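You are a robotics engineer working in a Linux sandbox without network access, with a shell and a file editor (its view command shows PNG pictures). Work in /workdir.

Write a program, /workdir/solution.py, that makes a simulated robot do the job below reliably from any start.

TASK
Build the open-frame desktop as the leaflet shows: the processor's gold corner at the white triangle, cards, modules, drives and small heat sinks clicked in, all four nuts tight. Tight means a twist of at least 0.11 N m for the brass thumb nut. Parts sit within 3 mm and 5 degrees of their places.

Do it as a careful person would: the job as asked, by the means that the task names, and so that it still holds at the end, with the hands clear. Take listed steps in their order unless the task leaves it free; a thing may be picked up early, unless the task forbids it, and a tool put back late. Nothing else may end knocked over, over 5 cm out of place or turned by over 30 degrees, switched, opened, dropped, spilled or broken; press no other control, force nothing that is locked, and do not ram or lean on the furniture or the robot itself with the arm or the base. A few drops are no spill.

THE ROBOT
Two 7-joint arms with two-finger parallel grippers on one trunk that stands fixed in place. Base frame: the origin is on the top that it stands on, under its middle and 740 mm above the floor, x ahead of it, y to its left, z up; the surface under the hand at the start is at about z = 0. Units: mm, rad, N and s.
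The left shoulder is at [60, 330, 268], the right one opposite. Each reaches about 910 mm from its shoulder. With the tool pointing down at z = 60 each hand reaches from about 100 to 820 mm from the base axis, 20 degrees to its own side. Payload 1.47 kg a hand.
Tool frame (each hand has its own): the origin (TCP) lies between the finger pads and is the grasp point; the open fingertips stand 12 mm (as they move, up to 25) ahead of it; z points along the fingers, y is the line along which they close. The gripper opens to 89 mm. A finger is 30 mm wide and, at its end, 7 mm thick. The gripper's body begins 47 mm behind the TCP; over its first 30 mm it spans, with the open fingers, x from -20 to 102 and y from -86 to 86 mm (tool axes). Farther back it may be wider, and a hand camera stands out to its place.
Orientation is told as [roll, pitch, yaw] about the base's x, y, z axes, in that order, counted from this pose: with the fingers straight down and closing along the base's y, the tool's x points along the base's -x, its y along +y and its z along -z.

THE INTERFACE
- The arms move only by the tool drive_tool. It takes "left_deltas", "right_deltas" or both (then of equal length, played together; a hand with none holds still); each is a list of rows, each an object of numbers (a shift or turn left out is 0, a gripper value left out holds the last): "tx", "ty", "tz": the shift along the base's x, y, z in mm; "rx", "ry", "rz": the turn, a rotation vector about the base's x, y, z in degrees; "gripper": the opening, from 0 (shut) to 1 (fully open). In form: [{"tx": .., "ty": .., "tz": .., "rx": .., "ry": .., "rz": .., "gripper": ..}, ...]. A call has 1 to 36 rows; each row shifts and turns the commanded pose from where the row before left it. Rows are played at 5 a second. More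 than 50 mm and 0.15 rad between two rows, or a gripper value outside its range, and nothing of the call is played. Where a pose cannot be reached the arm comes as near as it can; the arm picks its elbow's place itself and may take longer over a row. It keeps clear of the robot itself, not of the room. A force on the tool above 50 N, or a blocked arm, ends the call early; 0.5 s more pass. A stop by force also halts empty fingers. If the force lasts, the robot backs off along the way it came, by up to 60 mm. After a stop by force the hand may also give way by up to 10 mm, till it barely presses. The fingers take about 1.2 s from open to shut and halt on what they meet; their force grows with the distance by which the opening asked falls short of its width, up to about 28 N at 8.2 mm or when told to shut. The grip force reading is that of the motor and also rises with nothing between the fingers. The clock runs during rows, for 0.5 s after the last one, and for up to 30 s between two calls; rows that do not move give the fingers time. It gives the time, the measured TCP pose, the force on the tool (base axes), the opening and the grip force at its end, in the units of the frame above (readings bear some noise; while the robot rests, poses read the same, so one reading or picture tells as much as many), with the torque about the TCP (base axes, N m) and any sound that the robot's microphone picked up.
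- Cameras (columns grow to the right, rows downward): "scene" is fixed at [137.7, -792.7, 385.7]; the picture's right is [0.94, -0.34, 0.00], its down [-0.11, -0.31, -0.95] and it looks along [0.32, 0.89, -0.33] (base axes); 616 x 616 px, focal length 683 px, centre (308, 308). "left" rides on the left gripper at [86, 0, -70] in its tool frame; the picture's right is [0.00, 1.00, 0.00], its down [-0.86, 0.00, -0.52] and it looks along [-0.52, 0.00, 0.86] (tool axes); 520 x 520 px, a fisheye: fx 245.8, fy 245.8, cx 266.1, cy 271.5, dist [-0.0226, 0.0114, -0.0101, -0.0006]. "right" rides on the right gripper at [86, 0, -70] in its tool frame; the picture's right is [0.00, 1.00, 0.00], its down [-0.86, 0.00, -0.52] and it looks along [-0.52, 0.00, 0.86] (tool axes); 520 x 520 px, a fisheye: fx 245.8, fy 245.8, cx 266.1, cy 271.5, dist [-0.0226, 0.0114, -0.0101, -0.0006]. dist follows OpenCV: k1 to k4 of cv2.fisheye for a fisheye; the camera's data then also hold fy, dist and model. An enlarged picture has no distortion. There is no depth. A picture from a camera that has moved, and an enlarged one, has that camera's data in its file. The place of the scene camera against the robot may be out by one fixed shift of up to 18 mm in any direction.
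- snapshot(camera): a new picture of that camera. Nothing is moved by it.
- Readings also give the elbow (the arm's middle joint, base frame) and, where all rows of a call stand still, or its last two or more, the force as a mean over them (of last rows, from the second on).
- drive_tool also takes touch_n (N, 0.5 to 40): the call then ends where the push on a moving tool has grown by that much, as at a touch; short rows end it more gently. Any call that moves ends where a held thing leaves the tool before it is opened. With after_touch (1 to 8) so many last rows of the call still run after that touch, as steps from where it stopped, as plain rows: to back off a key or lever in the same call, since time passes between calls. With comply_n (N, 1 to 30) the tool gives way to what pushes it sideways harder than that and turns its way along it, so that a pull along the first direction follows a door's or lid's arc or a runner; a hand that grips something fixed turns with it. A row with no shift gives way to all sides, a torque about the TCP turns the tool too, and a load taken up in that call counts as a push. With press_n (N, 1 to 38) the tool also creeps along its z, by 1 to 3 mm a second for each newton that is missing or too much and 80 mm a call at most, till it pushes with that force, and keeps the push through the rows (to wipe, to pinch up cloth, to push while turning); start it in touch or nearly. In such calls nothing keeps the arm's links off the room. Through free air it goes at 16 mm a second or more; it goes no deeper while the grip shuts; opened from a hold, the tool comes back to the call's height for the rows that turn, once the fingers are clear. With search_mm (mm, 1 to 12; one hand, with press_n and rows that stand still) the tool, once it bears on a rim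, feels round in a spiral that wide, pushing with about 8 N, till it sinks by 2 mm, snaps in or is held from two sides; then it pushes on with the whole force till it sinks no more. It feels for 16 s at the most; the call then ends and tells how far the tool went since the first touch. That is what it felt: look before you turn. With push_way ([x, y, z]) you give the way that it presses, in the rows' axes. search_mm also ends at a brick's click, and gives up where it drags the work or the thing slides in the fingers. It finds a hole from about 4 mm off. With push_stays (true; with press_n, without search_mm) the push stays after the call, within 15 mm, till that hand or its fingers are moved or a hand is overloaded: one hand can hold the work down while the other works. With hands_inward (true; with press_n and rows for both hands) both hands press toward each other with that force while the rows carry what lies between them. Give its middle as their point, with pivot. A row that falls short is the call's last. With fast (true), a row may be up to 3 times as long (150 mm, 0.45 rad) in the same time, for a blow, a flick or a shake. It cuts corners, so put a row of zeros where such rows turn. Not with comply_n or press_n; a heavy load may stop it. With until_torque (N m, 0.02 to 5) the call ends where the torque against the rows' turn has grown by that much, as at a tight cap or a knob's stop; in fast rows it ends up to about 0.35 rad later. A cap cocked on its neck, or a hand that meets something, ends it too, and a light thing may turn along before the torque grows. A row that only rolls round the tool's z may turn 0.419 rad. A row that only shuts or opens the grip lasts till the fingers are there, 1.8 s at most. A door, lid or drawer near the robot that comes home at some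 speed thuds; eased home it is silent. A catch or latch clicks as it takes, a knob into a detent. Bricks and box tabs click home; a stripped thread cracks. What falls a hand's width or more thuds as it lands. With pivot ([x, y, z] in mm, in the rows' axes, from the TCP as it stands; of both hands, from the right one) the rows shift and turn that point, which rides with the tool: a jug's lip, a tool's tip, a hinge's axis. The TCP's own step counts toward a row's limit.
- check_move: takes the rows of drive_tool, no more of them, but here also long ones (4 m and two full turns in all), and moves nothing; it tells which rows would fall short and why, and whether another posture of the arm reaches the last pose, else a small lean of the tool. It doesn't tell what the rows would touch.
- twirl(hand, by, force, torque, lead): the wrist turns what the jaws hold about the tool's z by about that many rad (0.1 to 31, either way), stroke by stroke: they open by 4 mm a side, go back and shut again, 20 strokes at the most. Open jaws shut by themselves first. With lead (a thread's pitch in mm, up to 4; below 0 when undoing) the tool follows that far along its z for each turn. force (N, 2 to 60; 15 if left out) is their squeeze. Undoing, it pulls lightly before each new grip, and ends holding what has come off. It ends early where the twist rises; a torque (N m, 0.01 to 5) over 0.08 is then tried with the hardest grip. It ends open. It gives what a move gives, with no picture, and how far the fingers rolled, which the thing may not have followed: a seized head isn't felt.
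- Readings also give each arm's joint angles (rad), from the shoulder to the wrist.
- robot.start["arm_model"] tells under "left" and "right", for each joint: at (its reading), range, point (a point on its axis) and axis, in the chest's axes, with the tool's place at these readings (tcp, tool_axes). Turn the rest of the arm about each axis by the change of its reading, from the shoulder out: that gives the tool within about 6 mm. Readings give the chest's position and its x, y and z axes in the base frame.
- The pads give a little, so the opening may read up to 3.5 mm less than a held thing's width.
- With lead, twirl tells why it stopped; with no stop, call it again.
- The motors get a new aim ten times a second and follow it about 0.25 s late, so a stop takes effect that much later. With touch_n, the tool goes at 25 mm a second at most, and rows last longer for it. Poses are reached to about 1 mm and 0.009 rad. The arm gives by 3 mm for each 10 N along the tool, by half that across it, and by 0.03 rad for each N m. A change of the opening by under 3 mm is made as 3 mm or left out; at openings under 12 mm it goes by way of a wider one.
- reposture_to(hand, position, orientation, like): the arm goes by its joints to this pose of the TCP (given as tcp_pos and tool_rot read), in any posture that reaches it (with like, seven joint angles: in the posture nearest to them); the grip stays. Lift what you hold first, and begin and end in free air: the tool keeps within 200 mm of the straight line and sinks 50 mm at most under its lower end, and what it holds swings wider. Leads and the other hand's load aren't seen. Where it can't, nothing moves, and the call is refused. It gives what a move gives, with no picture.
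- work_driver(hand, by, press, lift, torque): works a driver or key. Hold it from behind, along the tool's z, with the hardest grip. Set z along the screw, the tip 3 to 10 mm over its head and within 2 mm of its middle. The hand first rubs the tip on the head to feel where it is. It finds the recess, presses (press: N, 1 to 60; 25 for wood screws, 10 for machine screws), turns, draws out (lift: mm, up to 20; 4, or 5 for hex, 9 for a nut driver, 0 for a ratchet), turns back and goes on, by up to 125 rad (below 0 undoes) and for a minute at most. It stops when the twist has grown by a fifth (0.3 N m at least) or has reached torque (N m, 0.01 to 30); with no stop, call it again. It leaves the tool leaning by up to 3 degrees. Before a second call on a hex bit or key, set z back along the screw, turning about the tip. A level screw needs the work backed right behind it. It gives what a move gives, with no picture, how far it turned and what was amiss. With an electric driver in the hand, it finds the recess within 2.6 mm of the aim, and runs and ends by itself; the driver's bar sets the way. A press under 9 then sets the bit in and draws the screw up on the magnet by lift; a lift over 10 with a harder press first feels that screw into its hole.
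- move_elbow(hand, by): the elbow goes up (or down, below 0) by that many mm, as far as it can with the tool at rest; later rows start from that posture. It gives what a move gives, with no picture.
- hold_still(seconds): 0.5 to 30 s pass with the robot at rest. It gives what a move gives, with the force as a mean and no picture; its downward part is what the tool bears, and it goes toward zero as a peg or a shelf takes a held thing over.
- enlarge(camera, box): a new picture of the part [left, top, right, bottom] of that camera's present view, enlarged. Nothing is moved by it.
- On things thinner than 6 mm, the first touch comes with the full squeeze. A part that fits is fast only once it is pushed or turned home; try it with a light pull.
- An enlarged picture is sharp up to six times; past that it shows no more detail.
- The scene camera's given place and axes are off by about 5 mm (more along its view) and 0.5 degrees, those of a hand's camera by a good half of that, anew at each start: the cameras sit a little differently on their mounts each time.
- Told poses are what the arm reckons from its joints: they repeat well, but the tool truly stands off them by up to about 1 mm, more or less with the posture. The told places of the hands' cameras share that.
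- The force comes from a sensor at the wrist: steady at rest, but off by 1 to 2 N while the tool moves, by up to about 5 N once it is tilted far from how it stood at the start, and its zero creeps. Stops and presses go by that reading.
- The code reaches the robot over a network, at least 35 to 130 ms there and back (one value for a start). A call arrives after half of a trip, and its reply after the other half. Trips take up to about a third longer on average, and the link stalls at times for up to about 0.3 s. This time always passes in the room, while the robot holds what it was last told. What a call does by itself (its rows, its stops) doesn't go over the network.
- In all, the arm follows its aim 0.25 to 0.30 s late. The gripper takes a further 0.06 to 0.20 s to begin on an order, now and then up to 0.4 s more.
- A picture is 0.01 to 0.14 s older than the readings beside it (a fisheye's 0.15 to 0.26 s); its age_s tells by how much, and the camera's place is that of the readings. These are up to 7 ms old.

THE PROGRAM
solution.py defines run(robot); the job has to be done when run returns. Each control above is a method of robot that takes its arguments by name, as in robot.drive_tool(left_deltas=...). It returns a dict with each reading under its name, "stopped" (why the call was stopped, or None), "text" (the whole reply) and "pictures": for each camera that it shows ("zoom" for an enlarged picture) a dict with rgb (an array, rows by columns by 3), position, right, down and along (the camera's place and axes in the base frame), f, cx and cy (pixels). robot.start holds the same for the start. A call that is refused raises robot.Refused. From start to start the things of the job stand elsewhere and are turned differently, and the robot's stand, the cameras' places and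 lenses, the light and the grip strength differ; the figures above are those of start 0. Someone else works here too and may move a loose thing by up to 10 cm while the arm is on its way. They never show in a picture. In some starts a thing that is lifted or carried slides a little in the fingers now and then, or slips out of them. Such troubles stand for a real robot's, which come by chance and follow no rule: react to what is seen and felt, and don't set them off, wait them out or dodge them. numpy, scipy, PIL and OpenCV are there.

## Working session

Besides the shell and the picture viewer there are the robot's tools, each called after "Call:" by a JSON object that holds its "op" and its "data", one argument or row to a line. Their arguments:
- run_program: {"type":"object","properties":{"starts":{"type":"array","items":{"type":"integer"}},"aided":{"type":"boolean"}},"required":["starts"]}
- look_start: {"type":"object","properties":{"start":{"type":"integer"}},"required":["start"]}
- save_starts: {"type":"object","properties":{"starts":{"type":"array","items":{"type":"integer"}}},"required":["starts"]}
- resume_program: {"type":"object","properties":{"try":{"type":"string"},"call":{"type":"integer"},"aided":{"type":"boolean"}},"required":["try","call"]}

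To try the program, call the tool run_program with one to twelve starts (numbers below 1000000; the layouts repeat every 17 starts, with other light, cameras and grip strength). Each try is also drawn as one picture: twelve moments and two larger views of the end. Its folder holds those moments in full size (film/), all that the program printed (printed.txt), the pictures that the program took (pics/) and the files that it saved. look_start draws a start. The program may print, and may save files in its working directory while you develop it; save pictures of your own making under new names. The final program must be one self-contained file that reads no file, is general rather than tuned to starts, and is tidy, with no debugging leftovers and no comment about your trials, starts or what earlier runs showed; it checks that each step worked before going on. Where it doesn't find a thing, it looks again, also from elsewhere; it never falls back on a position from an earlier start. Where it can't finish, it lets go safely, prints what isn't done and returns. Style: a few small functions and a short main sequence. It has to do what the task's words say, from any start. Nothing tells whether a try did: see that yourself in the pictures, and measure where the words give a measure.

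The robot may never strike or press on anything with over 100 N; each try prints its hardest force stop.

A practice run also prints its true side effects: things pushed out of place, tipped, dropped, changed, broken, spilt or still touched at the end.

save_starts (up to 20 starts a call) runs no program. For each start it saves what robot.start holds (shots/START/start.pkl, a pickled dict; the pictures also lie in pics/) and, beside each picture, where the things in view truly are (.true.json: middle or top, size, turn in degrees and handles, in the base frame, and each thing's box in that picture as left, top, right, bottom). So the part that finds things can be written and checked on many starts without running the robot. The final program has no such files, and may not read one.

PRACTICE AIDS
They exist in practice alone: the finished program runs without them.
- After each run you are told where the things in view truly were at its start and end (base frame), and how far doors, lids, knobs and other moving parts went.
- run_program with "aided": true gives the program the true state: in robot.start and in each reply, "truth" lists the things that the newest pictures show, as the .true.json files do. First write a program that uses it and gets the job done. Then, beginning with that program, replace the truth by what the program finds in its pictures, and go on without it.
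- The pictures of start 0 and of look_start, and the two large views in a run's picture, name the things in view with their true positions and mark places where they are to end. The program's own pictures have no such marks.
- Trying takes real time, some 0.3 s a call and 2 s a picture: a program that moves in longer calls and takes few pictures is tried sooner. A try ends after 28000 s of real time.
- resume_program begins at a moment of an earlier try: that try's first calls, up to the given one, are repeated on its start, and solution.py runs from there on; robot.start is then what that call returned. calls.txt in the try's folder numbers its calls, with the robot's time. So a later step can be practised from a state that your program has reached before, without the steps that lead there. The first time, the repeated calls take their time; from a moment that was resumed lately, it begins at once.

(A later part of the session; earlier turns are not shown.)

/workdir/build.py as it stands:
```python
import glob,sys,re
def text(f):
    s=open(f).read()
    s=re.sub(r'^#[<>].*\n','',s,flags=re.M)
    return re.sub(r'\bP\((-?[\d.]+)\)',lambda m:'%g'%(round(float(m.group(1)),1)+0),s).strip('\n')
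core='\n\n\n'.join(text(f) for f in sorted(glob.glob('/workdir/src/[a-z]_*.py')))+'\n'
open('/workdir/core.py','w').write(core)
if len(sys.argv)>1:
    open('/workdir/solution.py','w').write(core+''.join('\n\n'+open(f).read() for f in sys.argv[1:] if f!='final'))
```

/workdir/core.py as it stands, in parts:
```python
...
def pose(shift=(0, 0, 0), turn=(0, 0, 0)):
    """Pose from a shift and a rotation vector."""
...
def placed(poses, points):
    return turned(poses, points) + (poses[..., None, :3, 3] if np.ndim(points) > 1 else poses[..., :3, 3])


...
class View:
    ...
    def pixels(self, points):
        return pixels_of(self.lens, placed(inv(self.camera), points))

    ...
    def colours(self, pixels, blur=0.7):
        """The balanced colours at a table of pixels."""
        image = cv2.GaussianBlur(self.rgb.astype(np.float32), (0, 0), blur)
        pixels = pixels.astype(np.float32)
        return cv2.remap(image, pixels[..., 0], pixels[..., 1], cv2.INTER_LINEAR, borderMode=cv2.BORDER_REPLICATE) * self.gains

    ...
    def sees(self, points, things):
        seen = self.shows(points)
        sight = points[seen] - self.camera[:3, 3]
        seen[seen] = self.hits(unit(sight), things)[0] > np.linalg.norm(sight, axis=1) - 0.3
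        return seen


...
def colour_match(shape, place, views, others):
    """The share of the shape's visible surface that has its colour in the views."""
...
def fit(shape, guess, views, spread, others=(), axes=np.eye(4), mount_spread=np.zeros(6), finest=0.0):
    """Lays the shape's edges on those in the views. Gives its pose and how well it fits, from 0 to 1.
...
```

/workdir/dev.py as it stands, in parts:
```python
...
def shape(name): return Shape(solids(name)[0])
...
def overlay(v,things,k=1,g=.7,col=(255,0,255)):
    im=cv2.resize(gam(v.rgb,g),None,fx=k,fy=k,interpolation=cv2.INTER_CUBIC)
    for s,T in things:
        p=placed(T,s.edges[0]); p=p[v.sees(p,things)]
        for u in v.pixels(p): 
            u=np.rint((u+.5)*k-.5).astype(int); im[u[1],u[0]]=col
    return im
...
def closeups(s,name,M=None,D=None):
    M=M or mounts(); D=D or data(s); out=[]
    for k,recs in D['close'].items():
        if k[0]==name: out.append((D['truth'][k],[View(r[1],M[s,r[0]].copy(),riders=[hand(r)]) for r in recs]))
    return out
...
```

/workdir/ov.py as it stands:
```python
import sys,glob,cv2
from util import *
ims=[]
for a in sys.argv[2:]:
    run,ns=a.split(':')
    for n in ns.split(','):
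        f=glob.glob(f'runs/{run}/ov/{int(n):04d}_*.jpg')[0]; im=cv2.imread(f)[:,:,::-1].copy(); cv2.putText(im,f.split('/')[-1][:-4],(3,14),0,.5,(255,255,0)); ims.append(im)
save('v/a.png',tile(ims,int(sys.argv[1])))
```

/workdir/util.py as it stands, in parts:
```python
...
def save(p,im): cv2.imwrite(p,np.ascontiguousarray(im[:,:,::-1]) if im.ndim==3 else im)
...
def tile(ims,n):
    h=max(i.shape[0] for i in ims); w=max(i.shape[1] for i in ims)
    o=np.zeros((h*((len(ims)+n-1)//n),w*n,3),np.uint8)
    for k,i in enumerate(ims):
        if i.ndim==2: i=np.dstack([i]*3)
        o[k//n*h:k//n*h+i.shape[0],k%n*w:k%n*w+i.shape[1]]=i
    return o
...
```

```bash
cd /workdir; grep ERR runs/013_start2/dev.txt | head -76 | paste - - | cut -c1-150; grep -A70 'gripper: 0' runs/013_start2/dev.txt | grep -v ERR| cut -c1-220
```

```text
ERR arrive [-0.3, -0.57, 0.71, 0.11, 0.22, 0.0]	ERR still [0.0, -0.77, 0.81, 0.11, 0.21, -0.11]
ERR up [0.0, 0.13, -0.29, 0.11, 0.21, -0.11]	ERR down [0.4, -0.17, -0.39, 0.1, 0.27, -0.17]
ERR up [0.3, 0.13, -0.09, 0.13, 0.16, -0.11]	ERR down [0.0, 0.13, 0.01, 0.1, 0.27, -0.17]
ERR up [0.2, 0.13, -0.49, 0.15, 0.29, -0.12]	ERR down [-0.1, 0.13, -0.29, 0.11, 0.21, -0.17]
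ERR up [0.1, -0.17, 0.31, 0.19, 0.18, -0.11]	ERR down slow [0.4, 0.23, -0.09, 0.17, 0.23, -0.17]
ERR up [-0.4, -0.17, -0.49, 0.17, 0.23, -0.11]	ERR down touch [0.0, 0.33, -0.49, 0.17, 0.23, -0.11]
ERR down touch more [0.4, -0.27, -0.19, 0.11, 0.21, -0.17]	ERR zeros [-0.3, -0.07, -0.09, 0.1, 0.27, -0.11]
ERR ax0 0.2 [-0.5, -0.07, -0.09, 0.1, 0.27, -0.11]	ERR ax0 0.2 [0.4, 0.33, -0.19, 0.15, 0.29, -0.17]
ERR ax0 0.2 [0.1, 0.33, -0.29, 0.17, 0.23, -0.11]	ERR ax0 0.2 [-0.1, 0.33, -0.19, 0.17, 0.23, -0.11]
ERR ax0 0.2 [-0.3, 0.33, -0.19, 0.17, 0.23, -0.11]	ERR ax0 -0.2 [-0.1, 0.33, -0.19, 0.17, 0.23, -0.11]
ERR ax0 -0.2 [0.1, 0.33, -0.19, 0.17, 0.23, -0.11]	ERR ax0 -0.2 [0.3, 0.33, -0.19, 0.17, 0.23, -0.11]
ERR ax0 -0.2 [0.5, 0.33, -0.19, 0.17, 0.23, -0.11]	ERR ax0 -0.2 [-0.3, 0.03, -0.39, 0.17, 0.23, -0.11]
ERR ax0 1.0 [-0.2, 0.33, -0.29, 0.1, 0.27, -0.17]	ERR ax0 -1.0 [0.7, 0.33, -0.29, 0.17, 0.23, -0.06]
ERR ax0 2.0 [-0.1, -0.47, -0.29, 0.17, 0.23, -0.17]	ERR ax0 -2.0 [0.5, 0.23, -0.29, 0.15, 0.29, -0.12]
ERR ax1 0.2 [0.7, 0.03, -0.19, 0.15, 0.29, -0.12]	ERR ax1 0.2 [0.6, -0.17, -0.19, 0.15, 0.29, -0.12]
ERR ax1 0.2 [0.6, -0.37, -0.19, 0.15, 0.29, -0.12]	ERR ax1 0.2 [0.4, 0.63, -0.29, 0.15, 0.29, -0.12]
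ERR ax1 0.2 [0.5, 0.33, -0.29, 0.15, 0.29, -0.12]	ERR ax1 -0.2 [0.5, 0.53, -0.29, 0.15, 0.29, -0.12]
ERR ax1 -0.2 [0.5, 0.73, -0.29, 0.15, 0.29, -0.12]	ERR ax1 -0.2 [0.5, 0.93, -0.29, 0.15, 0.29, -0.12]
ERR ax1 -0.2 [0.8, -0.27, -0.59, 0.11, 0.21, -0.17]	ERR ax1 -0.2 [0.7, 0.03, -0.49, 0.17, 0.23, -0.06]
ERR ax1 1.0 [0.2, 0.23, -0.79, 0.17, 0.23, -0.06]	ERR ax1 -1.0 [-0.2, -0.47, -0.69, 0.11, 0.21, -0.17]
ERR ax1 2.0 [0.2, 0.43, -0.39, 0.17, 0.23, -0.11]	ERR ax1 -2.0 [-0.1, -0.77, -0.69, 0.17, 0.23, -0.17]
ERR slow random [-0.23, -0.33, -0.59, 0.15, 0.29, -0.06]	ERR slow random [-0.21, -0.03, -0.59, 0.15, 0.29, -0.06]
ERR slow random [0.29, -0.41, -0.69, 0.15, 0.29, -0.17]	ERR slow random [0.26, -0.14, -0.49, 0.11, 0.21, -0.11]
ERR arrive [-0.06, -0.12, -0.14, 0.11, 0.12, 0.11]	ERR still [0.14, -0.12, -0.04, 0.11, 0.06, 0.23]
ERR up [-0.26, -0.12, -0.34, 0.23, 0.06, 0.23]	ERR down [0.04, 0.08, -0.24, 0.11, 0.06, 0.23]
ERR up [-0.26, -0.42, 0.66, 0.23, 0.06, 0.23]	ERR down [0.14, -0.22, -0.74, 0.11, 0.06, 0.23]
ERR up [-0.06, -0.12, -0.14, 0.23, 0.06, 0.23]	ERR down [0.14, 0.08, -0.74, 0.11, 0.06, 0.23]
ERR up [-0.16, -0.12, -0.14, 0.23, 0.06, 0.23]	ERR down slow [0.24, -0.12, -0.34, 0.11, 0.06, 0.23]
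ERR up [-0.26, -0.32, 0.36, 0.23, 0.06, 0.23]	ERR down touch [0.24, -0.02, -0.34, 0.11, 0.06, 0.23]
ERR down touch more [0.24, 0.18, -0.04, 0.11, 0.06, 0.23]	ERR zeros [0.24, 0.18, -0.24, 0.11, 0.06, 0.23]
ERR ax0 0.2 [0.04, 0.08, -0.24, 0.11, 0.06, 0.23]	ERR ax0 0.2 [-0.16, 0.18, -0.24, 0.11, 0.06, 0.23]
ERR ax0 0.2 [-0.36, 0.18, -0.24, 0.11, 0.06, 0.23]	ERR ax0 0.2 [-0.56, 0.18, -0.24, 0.11, 0.06, 0.23]
ERR ax0 0.2 [-0.76, 0.18, -0.24, 0.11, 0.06, 0.23]	ERR ax0 -0.2 [-0.56, 0.18, -0.24, 0.11, 0.06, 0.23]
ERR ax0 -0.2 [-0.36, 0.18, -0.24, 0.11, 0.06, 0.23]	ERR ax0 -0.2 [-0.16, 0.08, -0.24, 0.11, 0.06, 0.23]
ERR ax0 -0.2 [0.04, 0.08, -0.24, 0.11, 0.06, 0.23]	ERR ax0 -0.2 [0.24, 0.18, -0.24, 0.11, 0.06, 0.23]
ERR ax0 1.0 [-0.76, 0.08, -0.24, 0.11, 0.06, 0.23]	ERR ax0 -1.0 [0.24, 0.08, -0.24, 0.11, 0.06, 0.23]
ERR ax0 2.0 [-0.16, -0.52, -0.24, 0.11, 0.06, 0.23]	ERR ax0 -2.0 [0.34, 0.38, -0.64, 0.11, 0.06, 0.23]
ERR ax1 0.2 [0.54, 0.08, -0.64, 0.11, 0.06, 0.23]	ERR ax1 0.2 [0.54, -0.12, -0.64, 0.11, 0.06, 0.23]
  195 t256 drive r 1x{gripper: 0.0} {} -> [315.4, 139.5, 94.3] F [0.0, 0.2, -0.1] g 0.0 
  196 t263 repos r  {hand: right} -> [264.5, 23.1, 88.5] F [0.1, 0.5, -0.1] g 0.0 
  197 t264 repos r  {hand: right} -> [284.1, 9.3, 48.9] F [0.5, 0.4, -0.1] g 0.0 
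  198 t266 drive r 2x{tz: -30.0} {touch_n: 3} -> [284.7, 10.2, 36.3] F [0.1, 0.2, 0.4] g 0.0 {'stopped': ' the force on the tool passed its limit at 50 N (the readings are from', 'stops so far': '1, the hardest at 50 N',
TOUCH [284.7, 10.2, 36.3]
  199 t268 drive r 8x{} {press_n: 15, push_way: [0, 0, -1]} -> [284.8, 10.5, 36.3] F [-4.4, -5.5, 15.1] g 0.0 {'stops so far': '1, the hardest at 50 N'}
  200 t270 drive r 8x{} {press_n: 38, push_way: [0, 0, -1]} -> [284.9, 10.8, 36.3] F [-9.1, -10.7, 36.9] g 0.0 {'stops so far': '1, the hardest at 50 N'}
  202 t272 drive r 1x{tx: -0.6, ty: -1.03, tz: 13.09, rz: 0.23} {} -> [285.0, 10.3, 36.3] F [-0.8, -0.8, 7.7] g 0.0 {'stops so far': '1, the hardest at 50 N'}
  203 t273 drive r 1x{tz: -30.0} {touch_n: 3} -> [284.9, 10.0, 36.2] F [-0.1, -0.1, 1.6] g 0.0 {'stopped': ' the force on the tool changed by as much as was asked; the commanded ', 'stops so far': '1, the hardest at 50 N
TOUCH [284.9, 10.0, 36.2]
  204 t275 drive r 8x{} {press_n: 15, push_way: [0, 0, -1], comply_n: 1} -> [284.8, 10.0, 36.2] F [2.0, 0.3, 12.3] g 0.0 {'stops so far': '1, the hardest at 50 N'}
  205 t278 drive r 8x{} {press_n: 38, push_way: [0, 0, -1], comply_n: 1} -> [284.9, 10.1, 36.2] F [-2.5, -2.7, 41.0] g 0.0 {'stops so far': '1, the hardest at 50 N'}
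  207 t280 drive r 1x{tx: -0.6, ty: -0.33, tz: 13.19, rx: 0.03, ry: -0.11, rz: 0.06} {} -> [282.2, 6.4, 36.5] F [3.2, 4.6, 10.7] g 0.0 {'stops so far': '1, the hardest at 50 N'}
  208 t281 drive r 1x{tz: -30.0} {touch_n: 3} -> [282.0, 6.2, 36.5] F [-0.2, 0.2, 0.5] g 0.0 {'stopped': ' the force on the tool changed by as much as was asked; the commanded ', 'stops so far': '1, the hardest at 50 N',
TOUCH [282.0, 6.2, 36.5]
  209 t283 drive r 8x{} {press_n: 15, push_way: [0, 0, -1], comply_n: 3} -> [282.0, 6.2, 36.4] F [-0.2, -1.0, 15.5] g 0.0 {'stops so far': '1, the hardest at 50 N'}
  210 t285 drive r 8x{} {press_n: 38, push_way: [0, 0, -1], comply_n: 3} -> [282.0, 6.3, 36.4] F [-2.3, -1.7, 35.2] g 0.0 {'stops so far': '1, the hardest at 50 N'}
  212 t287 drive r 1x{tx: 2.3, ty: 3.47, tz: 12.99, rz: 0.17} {} -> [281.3, 5.0, 36.5] F [0.2, 1.0, 11.4] g 0.0 {'stops so far': '1, the hardest at 50 N'}
  213 t288 drive r 1x{tz: -30.0} {touch_n: 3} -> [281.2, 4.6, 36.5] F [0.0, 0.5, 0.1] g 0.0 {'stopped': ' the force on the tool changed by as much as was asked; the commanded ', 'stops so far': '1, the hardest at 50 N', 
  214 t290 drive r 1x{tx: 3.1, ty: 5.17, tz: -22.11, rx: 0.71, ry: -0.56, rz: 0.05} {touch_n: 40} -> [282.3, 6.7, 37.6] F [0.0, 0.4, 1.3] g 0.0 {'stopped': ' the force on the tool changed by as much as was asked; the com
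  216 t292 drive r 1x{tx: 2.0, ty: 3.07, tz: 11.79, rx: 0.14, ry: -0.08, rz: 0.4} {} -> [283.5, 10.0, 48.2] F [-0.1, 0.6, -0.1] g 0.0 {'stops so far': '1, the hardest at 50 N'}
  217 t293 drive r 1x{tz: -30.0} {touch_n: 3} -> [284.4, 9.9, 36.3] F [-0.1, 0.5, 0.0] g 0.0 {'stopped': ' the force on the tool passed its limit at 50 N (the readings are from', 'stops so far': '2, the hardest at 50 N',
  218 t295 drive r 1x{tx: -0.1, ty: -0.13, tz: -21.91, rx: 0.14, ry: -0.08, rz: -0.23} {touch_n: 40, comply_n: 2} -> [284.3, 10.2, 36.2] F [-0.4, -0.2, 1.4] g 0.0 {'stopped': ' the force on the tool changed by as much as
  220 t296 drive r 1x{tx: 0.0, ty: -0.43, tz: 13.19, rx: 0.27, ry: 0.09, rz: -0.23} {} -> [284.0, 9.7, 49.4] F [0.2, 0.5, -0.1] g 0.0 {'stops so far': '2, the hardest at 50 N'}
```

```bash
cd /workdir; python3 ov.py 3 012_start2:124,136,138,261,263,274; python3 -c "
import cv2; print(cv2.imread('/workdir/v/a.png').shape)"
```

```text
(1040, 1560, 3)
```

View /workdir/v/a.png

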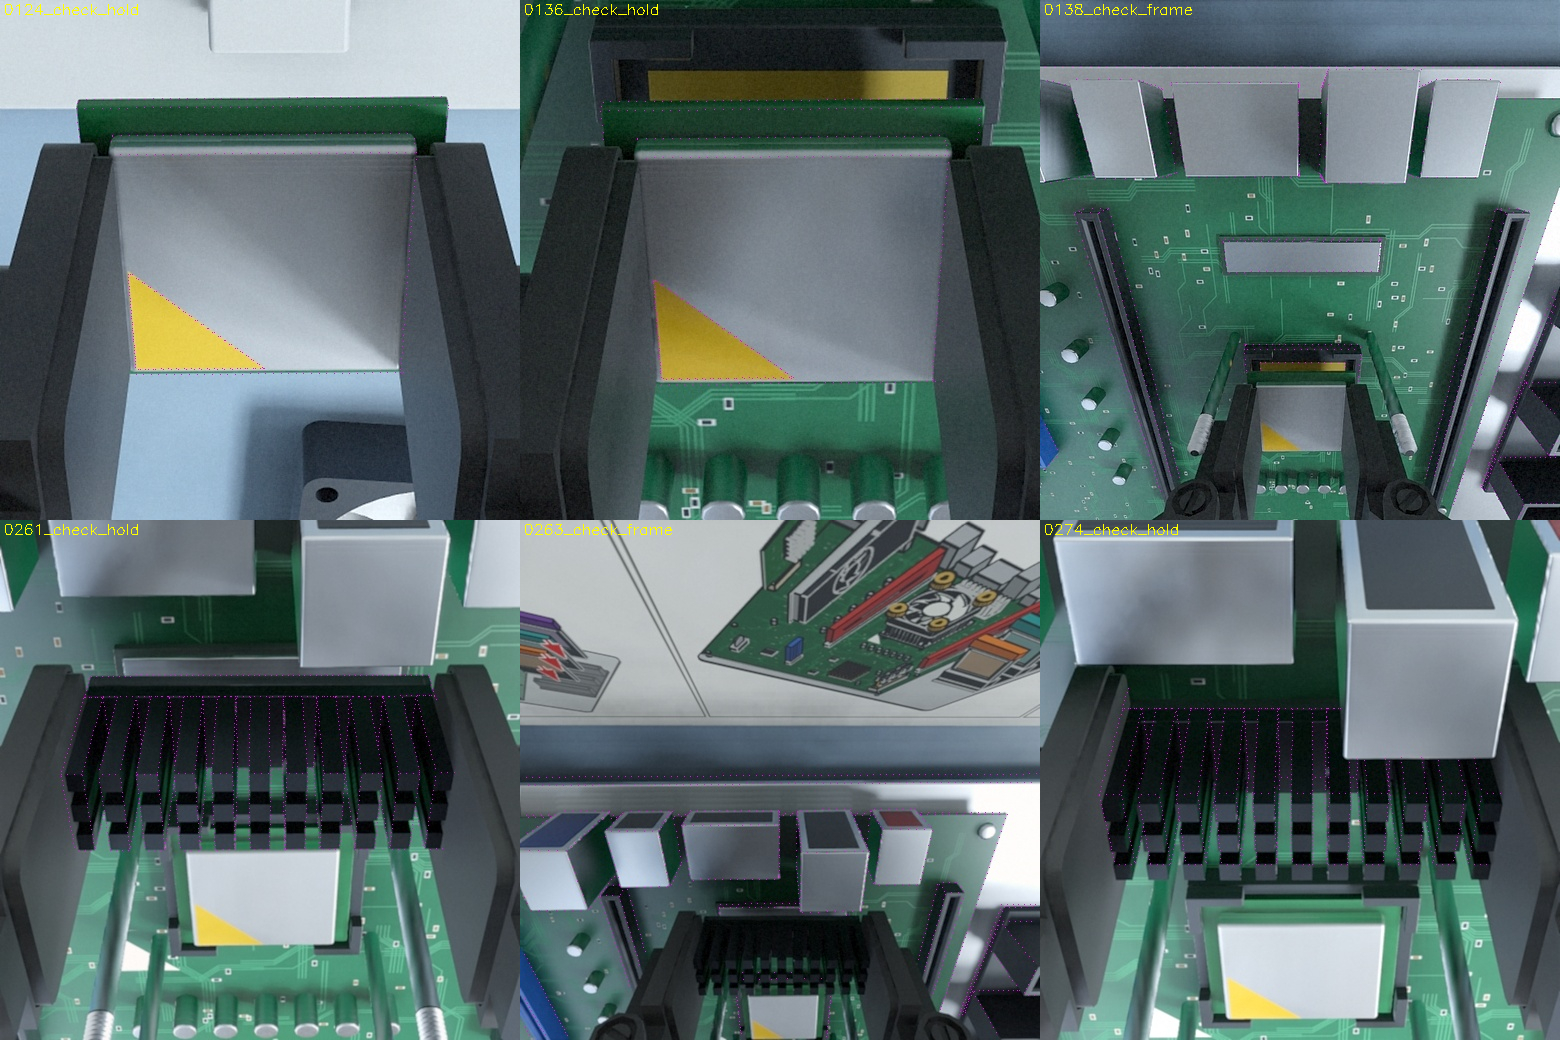

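```bash
cd /workdir; cat dev.py util.py; ls data | head -50 | tr '\n' ' '
```

```text
"""dev helpers: parametrised models (P(..) marks in models.txt), overlay, joint refinement"""
import re,pickle,copy,numpy as np,cv2,scipy.sparse as sp,scipy.sparse.linalg as spl
import core as C
from core import pose,inv,placed,turned,nudged,unit,DEG,X,Y,Z,View,Shape,step_between
from util import *
SRC='/workdir/src/f_models.py'
PAT=re.compile(r'P\((-?[\d.]+)\)')
def section(name):
    t=open(SRC).read(); m=re.search(r'#<'+name+r'\n(.*?)#>\n',t,re.S); return t,m
def solids(name,vals=None):
    t,m=section(name); s=m.group(1)
    v0=[float(x) for x in PAT.findall(s)]; it=iter(v0 if vals is None else vals)
    g=dict(vars(C)); exec(PAT.sub(lambda k:'(%r)'%float(next(it)),s),g); return g[name],np.array(v0)
def shape(name): return Shape(solids(name)[0])
def store(name,vals):
    t,m=section(name); it=iter(vals); s=PAT.sub(lambda k:'P(%g)'%(round(next(it),2)+0),m.group(1))
    open(SRC,'w').write(t[:m.start(1)]+s+t[m.end(1):])
def ends_of(sol): return np.concatenate([np.stack(p,1) for _,(l,h) in sol for p in ((l,np.roll(l,1,0)),(h,np.roll(h,1,0)),(l,h))])
def overlay(v,things,k=1,g=.7,col=(255,0,255)):
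    im=cv2.resize(gam(v.rgb,g),None,fx=k,fy=k,interpolation=cv2.INTER_CUBIC)
    for s,T in things:
        p=placed(T,s.edges[0]); p=p[v.sees(p,things)]
        for u in v.pixels(p): 
            u=np.rint((u+.5)*k-.5).astype(int); im[u[1],u[0]]=col
    return im
def hand(rec,gap=88.8): return (Shape([C.box('black',*r[:6]) for r in C.finger_rows(gap)[:4]]),rec[3])
def data(s): return pickle.load(open(f'/workdir/data/s{s}.pkl','rb'))
def refine(name,groups,rounds=(1,.5,.3,.2,.15),psig=1.5,slip=(.3,.001),limit=1500,verbose=True,write=True):
    """groups: dicts with pose, views, spread (6), optional others, mount_spread; poses/mounts are updated in place"""
    sol,v0=solids(name); v=v0.copy(); n=len(v)
    for g in groups: g['state']=np.zeros(12+6*len(g['views'])); g['p0']=g['pose'].copy(); g['m0']=g['views'][0].mount.copy(); g['t0']=[w.told.copy() for w in g['views']]
    sl=np.repeat(slip,3)
    for grain in rounds:
        sol,_=solids(name,v); S=Shape(sol); E=ends_of(sol); dE=np.array([(ends_of(solids(name,v+.01*np.eye(n)[i])[0])-E)*100 for i in range(n)]).reshape(n,-1,2,3)
        blocks=[]
        for g in groups:
            R=[];TR=[]; ms=g.get('mount_spread',np.zeros(6))
            for k,w in enumerate(g['views']):
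                t=C.trace(w,S,g['pose'],g.get('others',[]),grain,limit)
                if t is None: continue
                q=placed(inv(g['pose']),t.points); d=E[:,1]-E[:,0]; L=(d*d).sum(1)+1e-9
                f=((q@d.T-(E[:,0]*d).sum(1))/L).clip(0,1); dist=(q*q).sum(1)[:,None]-2*q@E[:,0].T+(E[:,0]**2).sum(1)-2*f*(q@d.T-(E[:,0]*d).sum(1))+f*f*L
                e=dist.argmin(1); f=f[np.arange(len(q)),e]
                local=placed(inv(w.camera),t.points)
                s=np.stack([C.pixels_of(w.lens,local+.01*a)-C.pixels_of(w.lens,local) for a in np.eye(3)],1); s=100*(s*t.across[:,None]).sum(2)
                o=turned(w.camera,s); oc=-np.c_[s,np.cross(local,s)]
                r=np.zeros((len(q),n+len(g['state'])))
                r[:,:n]=np.einsum('nij,ij->in',dE[:,e,0]*(1-f)[:,None]+dE[:,e,1]*f[:,None],o@g['pose'][:3,:3])*psig
                r[:,n:n+6]=np.c_[o,np.cross(t.points-g['pose'][:3,3],o)]*g['spread']; r[:,n+6:n+12]=oc*ms; r[:,n+12+6*k:n+18+6*k]=oc*sl
                R.append(r.astype(np.float32)); TR.append(t)
            if R: blocks.append((g,np.vstack(R),*(np.concatenate([getattr(t,k) for t in TR]) for k in('weights','places','strengths')),np.zeros(len(g['state']))))
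        dv=np.zeros(n)
        for width in (4,3,2,1.5,1.2,1,1,1):
            A=np.eye(n); b=-(v-v0)/psig; keep=[]; sup=[]
            for g,R,W,Pl,St,ch in blocks:
                pull=St*np.exp(-((Pl-(R@np.r_[dv,ch])[:,None])/width)**2/2); ps=pull.sum(1); tr=W*ps/(ps+.25)*.3; aim=(pull*Pl).sum(1)/(ps+1e-9)
                H=(R.T*tr)@R; r=R.T@(tr*aim); Hi=np.linalg.inv(H[n:,n:]+np.eye(len(ch))); rg=r[n:]-g['state']
                A+=H[:n,:n]-H[:n,n:]@Hi@H[n:,:n]; b+=r[:n]-H[:n,n:]@Hi@rg; keep.append((Hi,rg,H[n:,:n])); sup.append(W@np.minimum(1,1.6*ps)/W.sum())
            dv=np.linalg.solve(A,b)
            for (g,R,W,Pl,St,ch),(Hi,rg,Hc) in zip(blocks,keep): ch[:]=Hi@(rg-Hc@dv)
        v=v+dv*psig
        for g,R,W,Pl,St,ch in blocks:
            g['state']+=ch; s=g['state']; g['pose']=nudged(g['p0'],s[:6]*g['spread'])
            if 'mount_spread' in g: g['views'][0].mount[:]=g['m0']@nudged(np.eye(4),s[6:12]*g['mount_spread'])
            for w,t0,x in zip(g['views'],g['t0'],s[12:].reshape(-1,6)): w.told=t0@nudged(np.eye(4),x*sl)
        if verbose: print(name,'grain',grain,'support %.2f'%np.mean(sup),'max change %.2f'%np.abs(dv*psig).max())
    if write: store(name,v)
    return v,np.sqrt(np.diag(np.linalg.inv(A)))*psig
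def mounts(): return pickle.load(open('/workdir/mounts.pkl','rb'))
def closeups(s,name,M=None,D=None):
    M=M or mounts(); D=D or data(s); out=[]
    for k,recs in D['close'].items():
        if k[0]==name: out.append((D['truth'][k],[View(r[1],M[s,r[0]].copy(),riders=[hand(r)]) for r in recs]))
    return out
def run6(name):
    M=mounts(); out=[]
    for p in pickle.load(open('/workdir/runs/006_start0/log.pkl','rb'))[name]:
        out.append(View(p,M[0,'left' if name in('network card','graphics card','memory stick') else 'right'].copy()))
    return out
def cam(v): c=v.camera; return dict(v.lens,cx=v.lens['cx']-.5,cy=v.lens['cy']-.5,rgb=v.rgb,position=c[:3,3],right=c[:3,0],down=c[:3,1],along=c[:3,2])
def rect(v,T,axes,at,x0,x1,y0,y1,s,step=10,g=.6): return grid(gam(plane(cam(v),T,axes,at,x0,x1,y0,y1,s)[0],g),x0,x1,y0,y1,s,step)
import json,glob,numpy as np,cv2
def load(p):
    p=p.replace('.png','').replace('.json','')
    d=json.load(open(p+'.json')); d={k:(np.array(v) if isinstance(v,list) else v) for k,v in d.items()}
    d['rgb']=cv2.imread(p+'.png')[:,:,::-1].copy(); return d
def save(p,im): cv2.imwrite(p,np.ascontiguousarray(im[:,:,::-1]) if im.ndim==3 else im)
def project(c,P):
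    P=np.asarray(P,float); R=np.array([c['right'],c['down'],c['along']]); q=(P-c['position'])@R.T
    if c.get('model')=='fisheye':
        r=np.hypot(q[...,0],q[...,1]); th=np.arctan2(r,q[...,2]); k=c['dist']
        td=th*(1+k[0]*th**2+k[1]*th**4+k[2]*th**6+k[3]*th**8); s=td/np.maximum(r,1e-9)
        return np.stack([c['cx']+c['f']*s*q[...,0],c['cy']+c['fy']*s*q[...,1]],-1)
    z=np.where(q[...,2]>1e-6,q[...,2],1e-6)
    return np.stack([c['cx']+c['f']*q[...,0]/z,c['cy']+c['f']*q[...,1]/z],-1)
def tile(ims,n):
    h=max(i.shape[0] for i in ims); w=max(i.shape[1] for i in ims)
    o=np.zeros((h*((len(ims)+n-1)//n),w*n,3),np.uint8)
    for k,i in enumerate(ims):
        if i.ndim==2: i=np.dstack([i]*3)
        o[k//n*h:k//n*h+i.shape[0],k%n*w:k%n*w+i.shape[1]]=i
    return o
def grid(im,x0,x1,y0,y1,s,step,flip=True):
    im=im.copy()
    for x in range(int(np.ceil(x0/step))*step,int(x1),step):
        u=int(round((x-x0)*s)); im[::5,u]=(255,0,0); cv2.putText(im,str(x),(u+1,10),0,.38,(255,255,0))
    for y in range(int(np.floor(y0/step)+1)*step,int(y1)+1,step):
        v=min(int(round((y1-y)*s)),len(im)-1); im[v,::5]=(255,0,0); cv2.putText(im,str(y),(0,v-1),0,.38,(255,255,0))
    return im
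def plane(c,T,axes,at,x0,x1,y0,y1,s):
    V,U=np.meshgrid(np.arange(y1,y0,-1/s),np.arange(x0,x1,1/s),indexing='ij'); P=np.full(U.shape+(3,),float(at)); P[...,axes[0]]=U; P[...,axes[1]]=V
    P=P@T[:3,:3].T+T[:3,3]; uv=project(c,P).astype(np.float32)
    return cv2.remap(c['rgb'],uv[...,0],uv[...,1],cv2.INTER_CUBIC),uv,P
def gam(im,g=.6): return (255*(im/255)**g).astype(np.uint8)
def draw_boxes(im,c,B,col=(255,0,0),k=1):
    import itertools
    S=np.array(list(itertools.product((-1,1),repeat=3))); g=np.random.default_rng(0).normal(size=(150,3)); g/=np.linalg.norm(g,axis=1)[:,None]
    for T,h,r in zip(B.poses,B.half,B.radius):
        P=((S*h)@T[:3,:3].T+T[:3,3])[:,None]+g*r
        if ((P-c['position'])@c['along']).min()<30: continue
        uv=project(c,P.reshape(-1,3))*k
        cv2.polylines(im,[cv2.convexHull(uv.astype(np.int32))],True,col,1)
lay0.pkl lay1.pkl lay10.pkl lay11.pkl lay12.pkl lay13.pkl lay14.pkl lay15.pkl lay16.pkl lay2.pkl lay3.pkl lay4.pkl lay5.pkl lay6.pkl lay7.pkl lay8.pkl lay9.pkl s0.pkl s1.pkl s10.pkl s11.pkl s12.pkl s13.pkl s14.pkl s15.pkl s16.pkl s2.pkl s3.pkl s4.pkl s5.pkl s6.pkl s7.pkl s8.pkl s9.pkl 
```

```bash
cd /workdir; export OMP_NUM_THREADS=1 OPENBLAS_NUM_THREADS=1; cat > t.py <<'EOF'
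from dev import *
S=shape('NUT'); ims=[]
for s in (1,4,7):
    for t,vs in closeups(s,'brass thumb nut')[:1]:
        T=pose(np.array(t['centre'])*[1,1,0]); T,q=C.fit(S,T,vs,np.array([2,2,.5,.003,.003,.01]))
        print(s,q,C.colour_match(S,T,vs,[]),[int(v.lens['f']) for v in vs])
        for v in vs[:2]:
            u=v.pixels(placed(T,S.middle)).astype(int); k=3; im=overlay(v,[(S,T)],k,1); h=250
            u=(u*k).clip(h,520*k-h); ims.append(im[u[1]-h:u[1]+h,u[0]-h:u[0]+h])
            p,f=S.skin; p=placed(T,p); ok=v.sees(p,[(S,T)]); c=v.colours(v.pixels(p[ok])[None])[0]; top=S.normals[f[ok],2]>.5
            print('   top',np.median(c[top],0).round(),'side',np.median(c[~top],0).round())
save('v/a.png',tile(ims,3))
EOF
python3 build.py; python3 t.py
```

```text
4 0.1999337634586055 0.45915321410157117 [1356, 1352]
   top [114.  97.  38.] side [92. 93. 65.]
   top [118.  98.  35.] side [82. 83. 51.]
```

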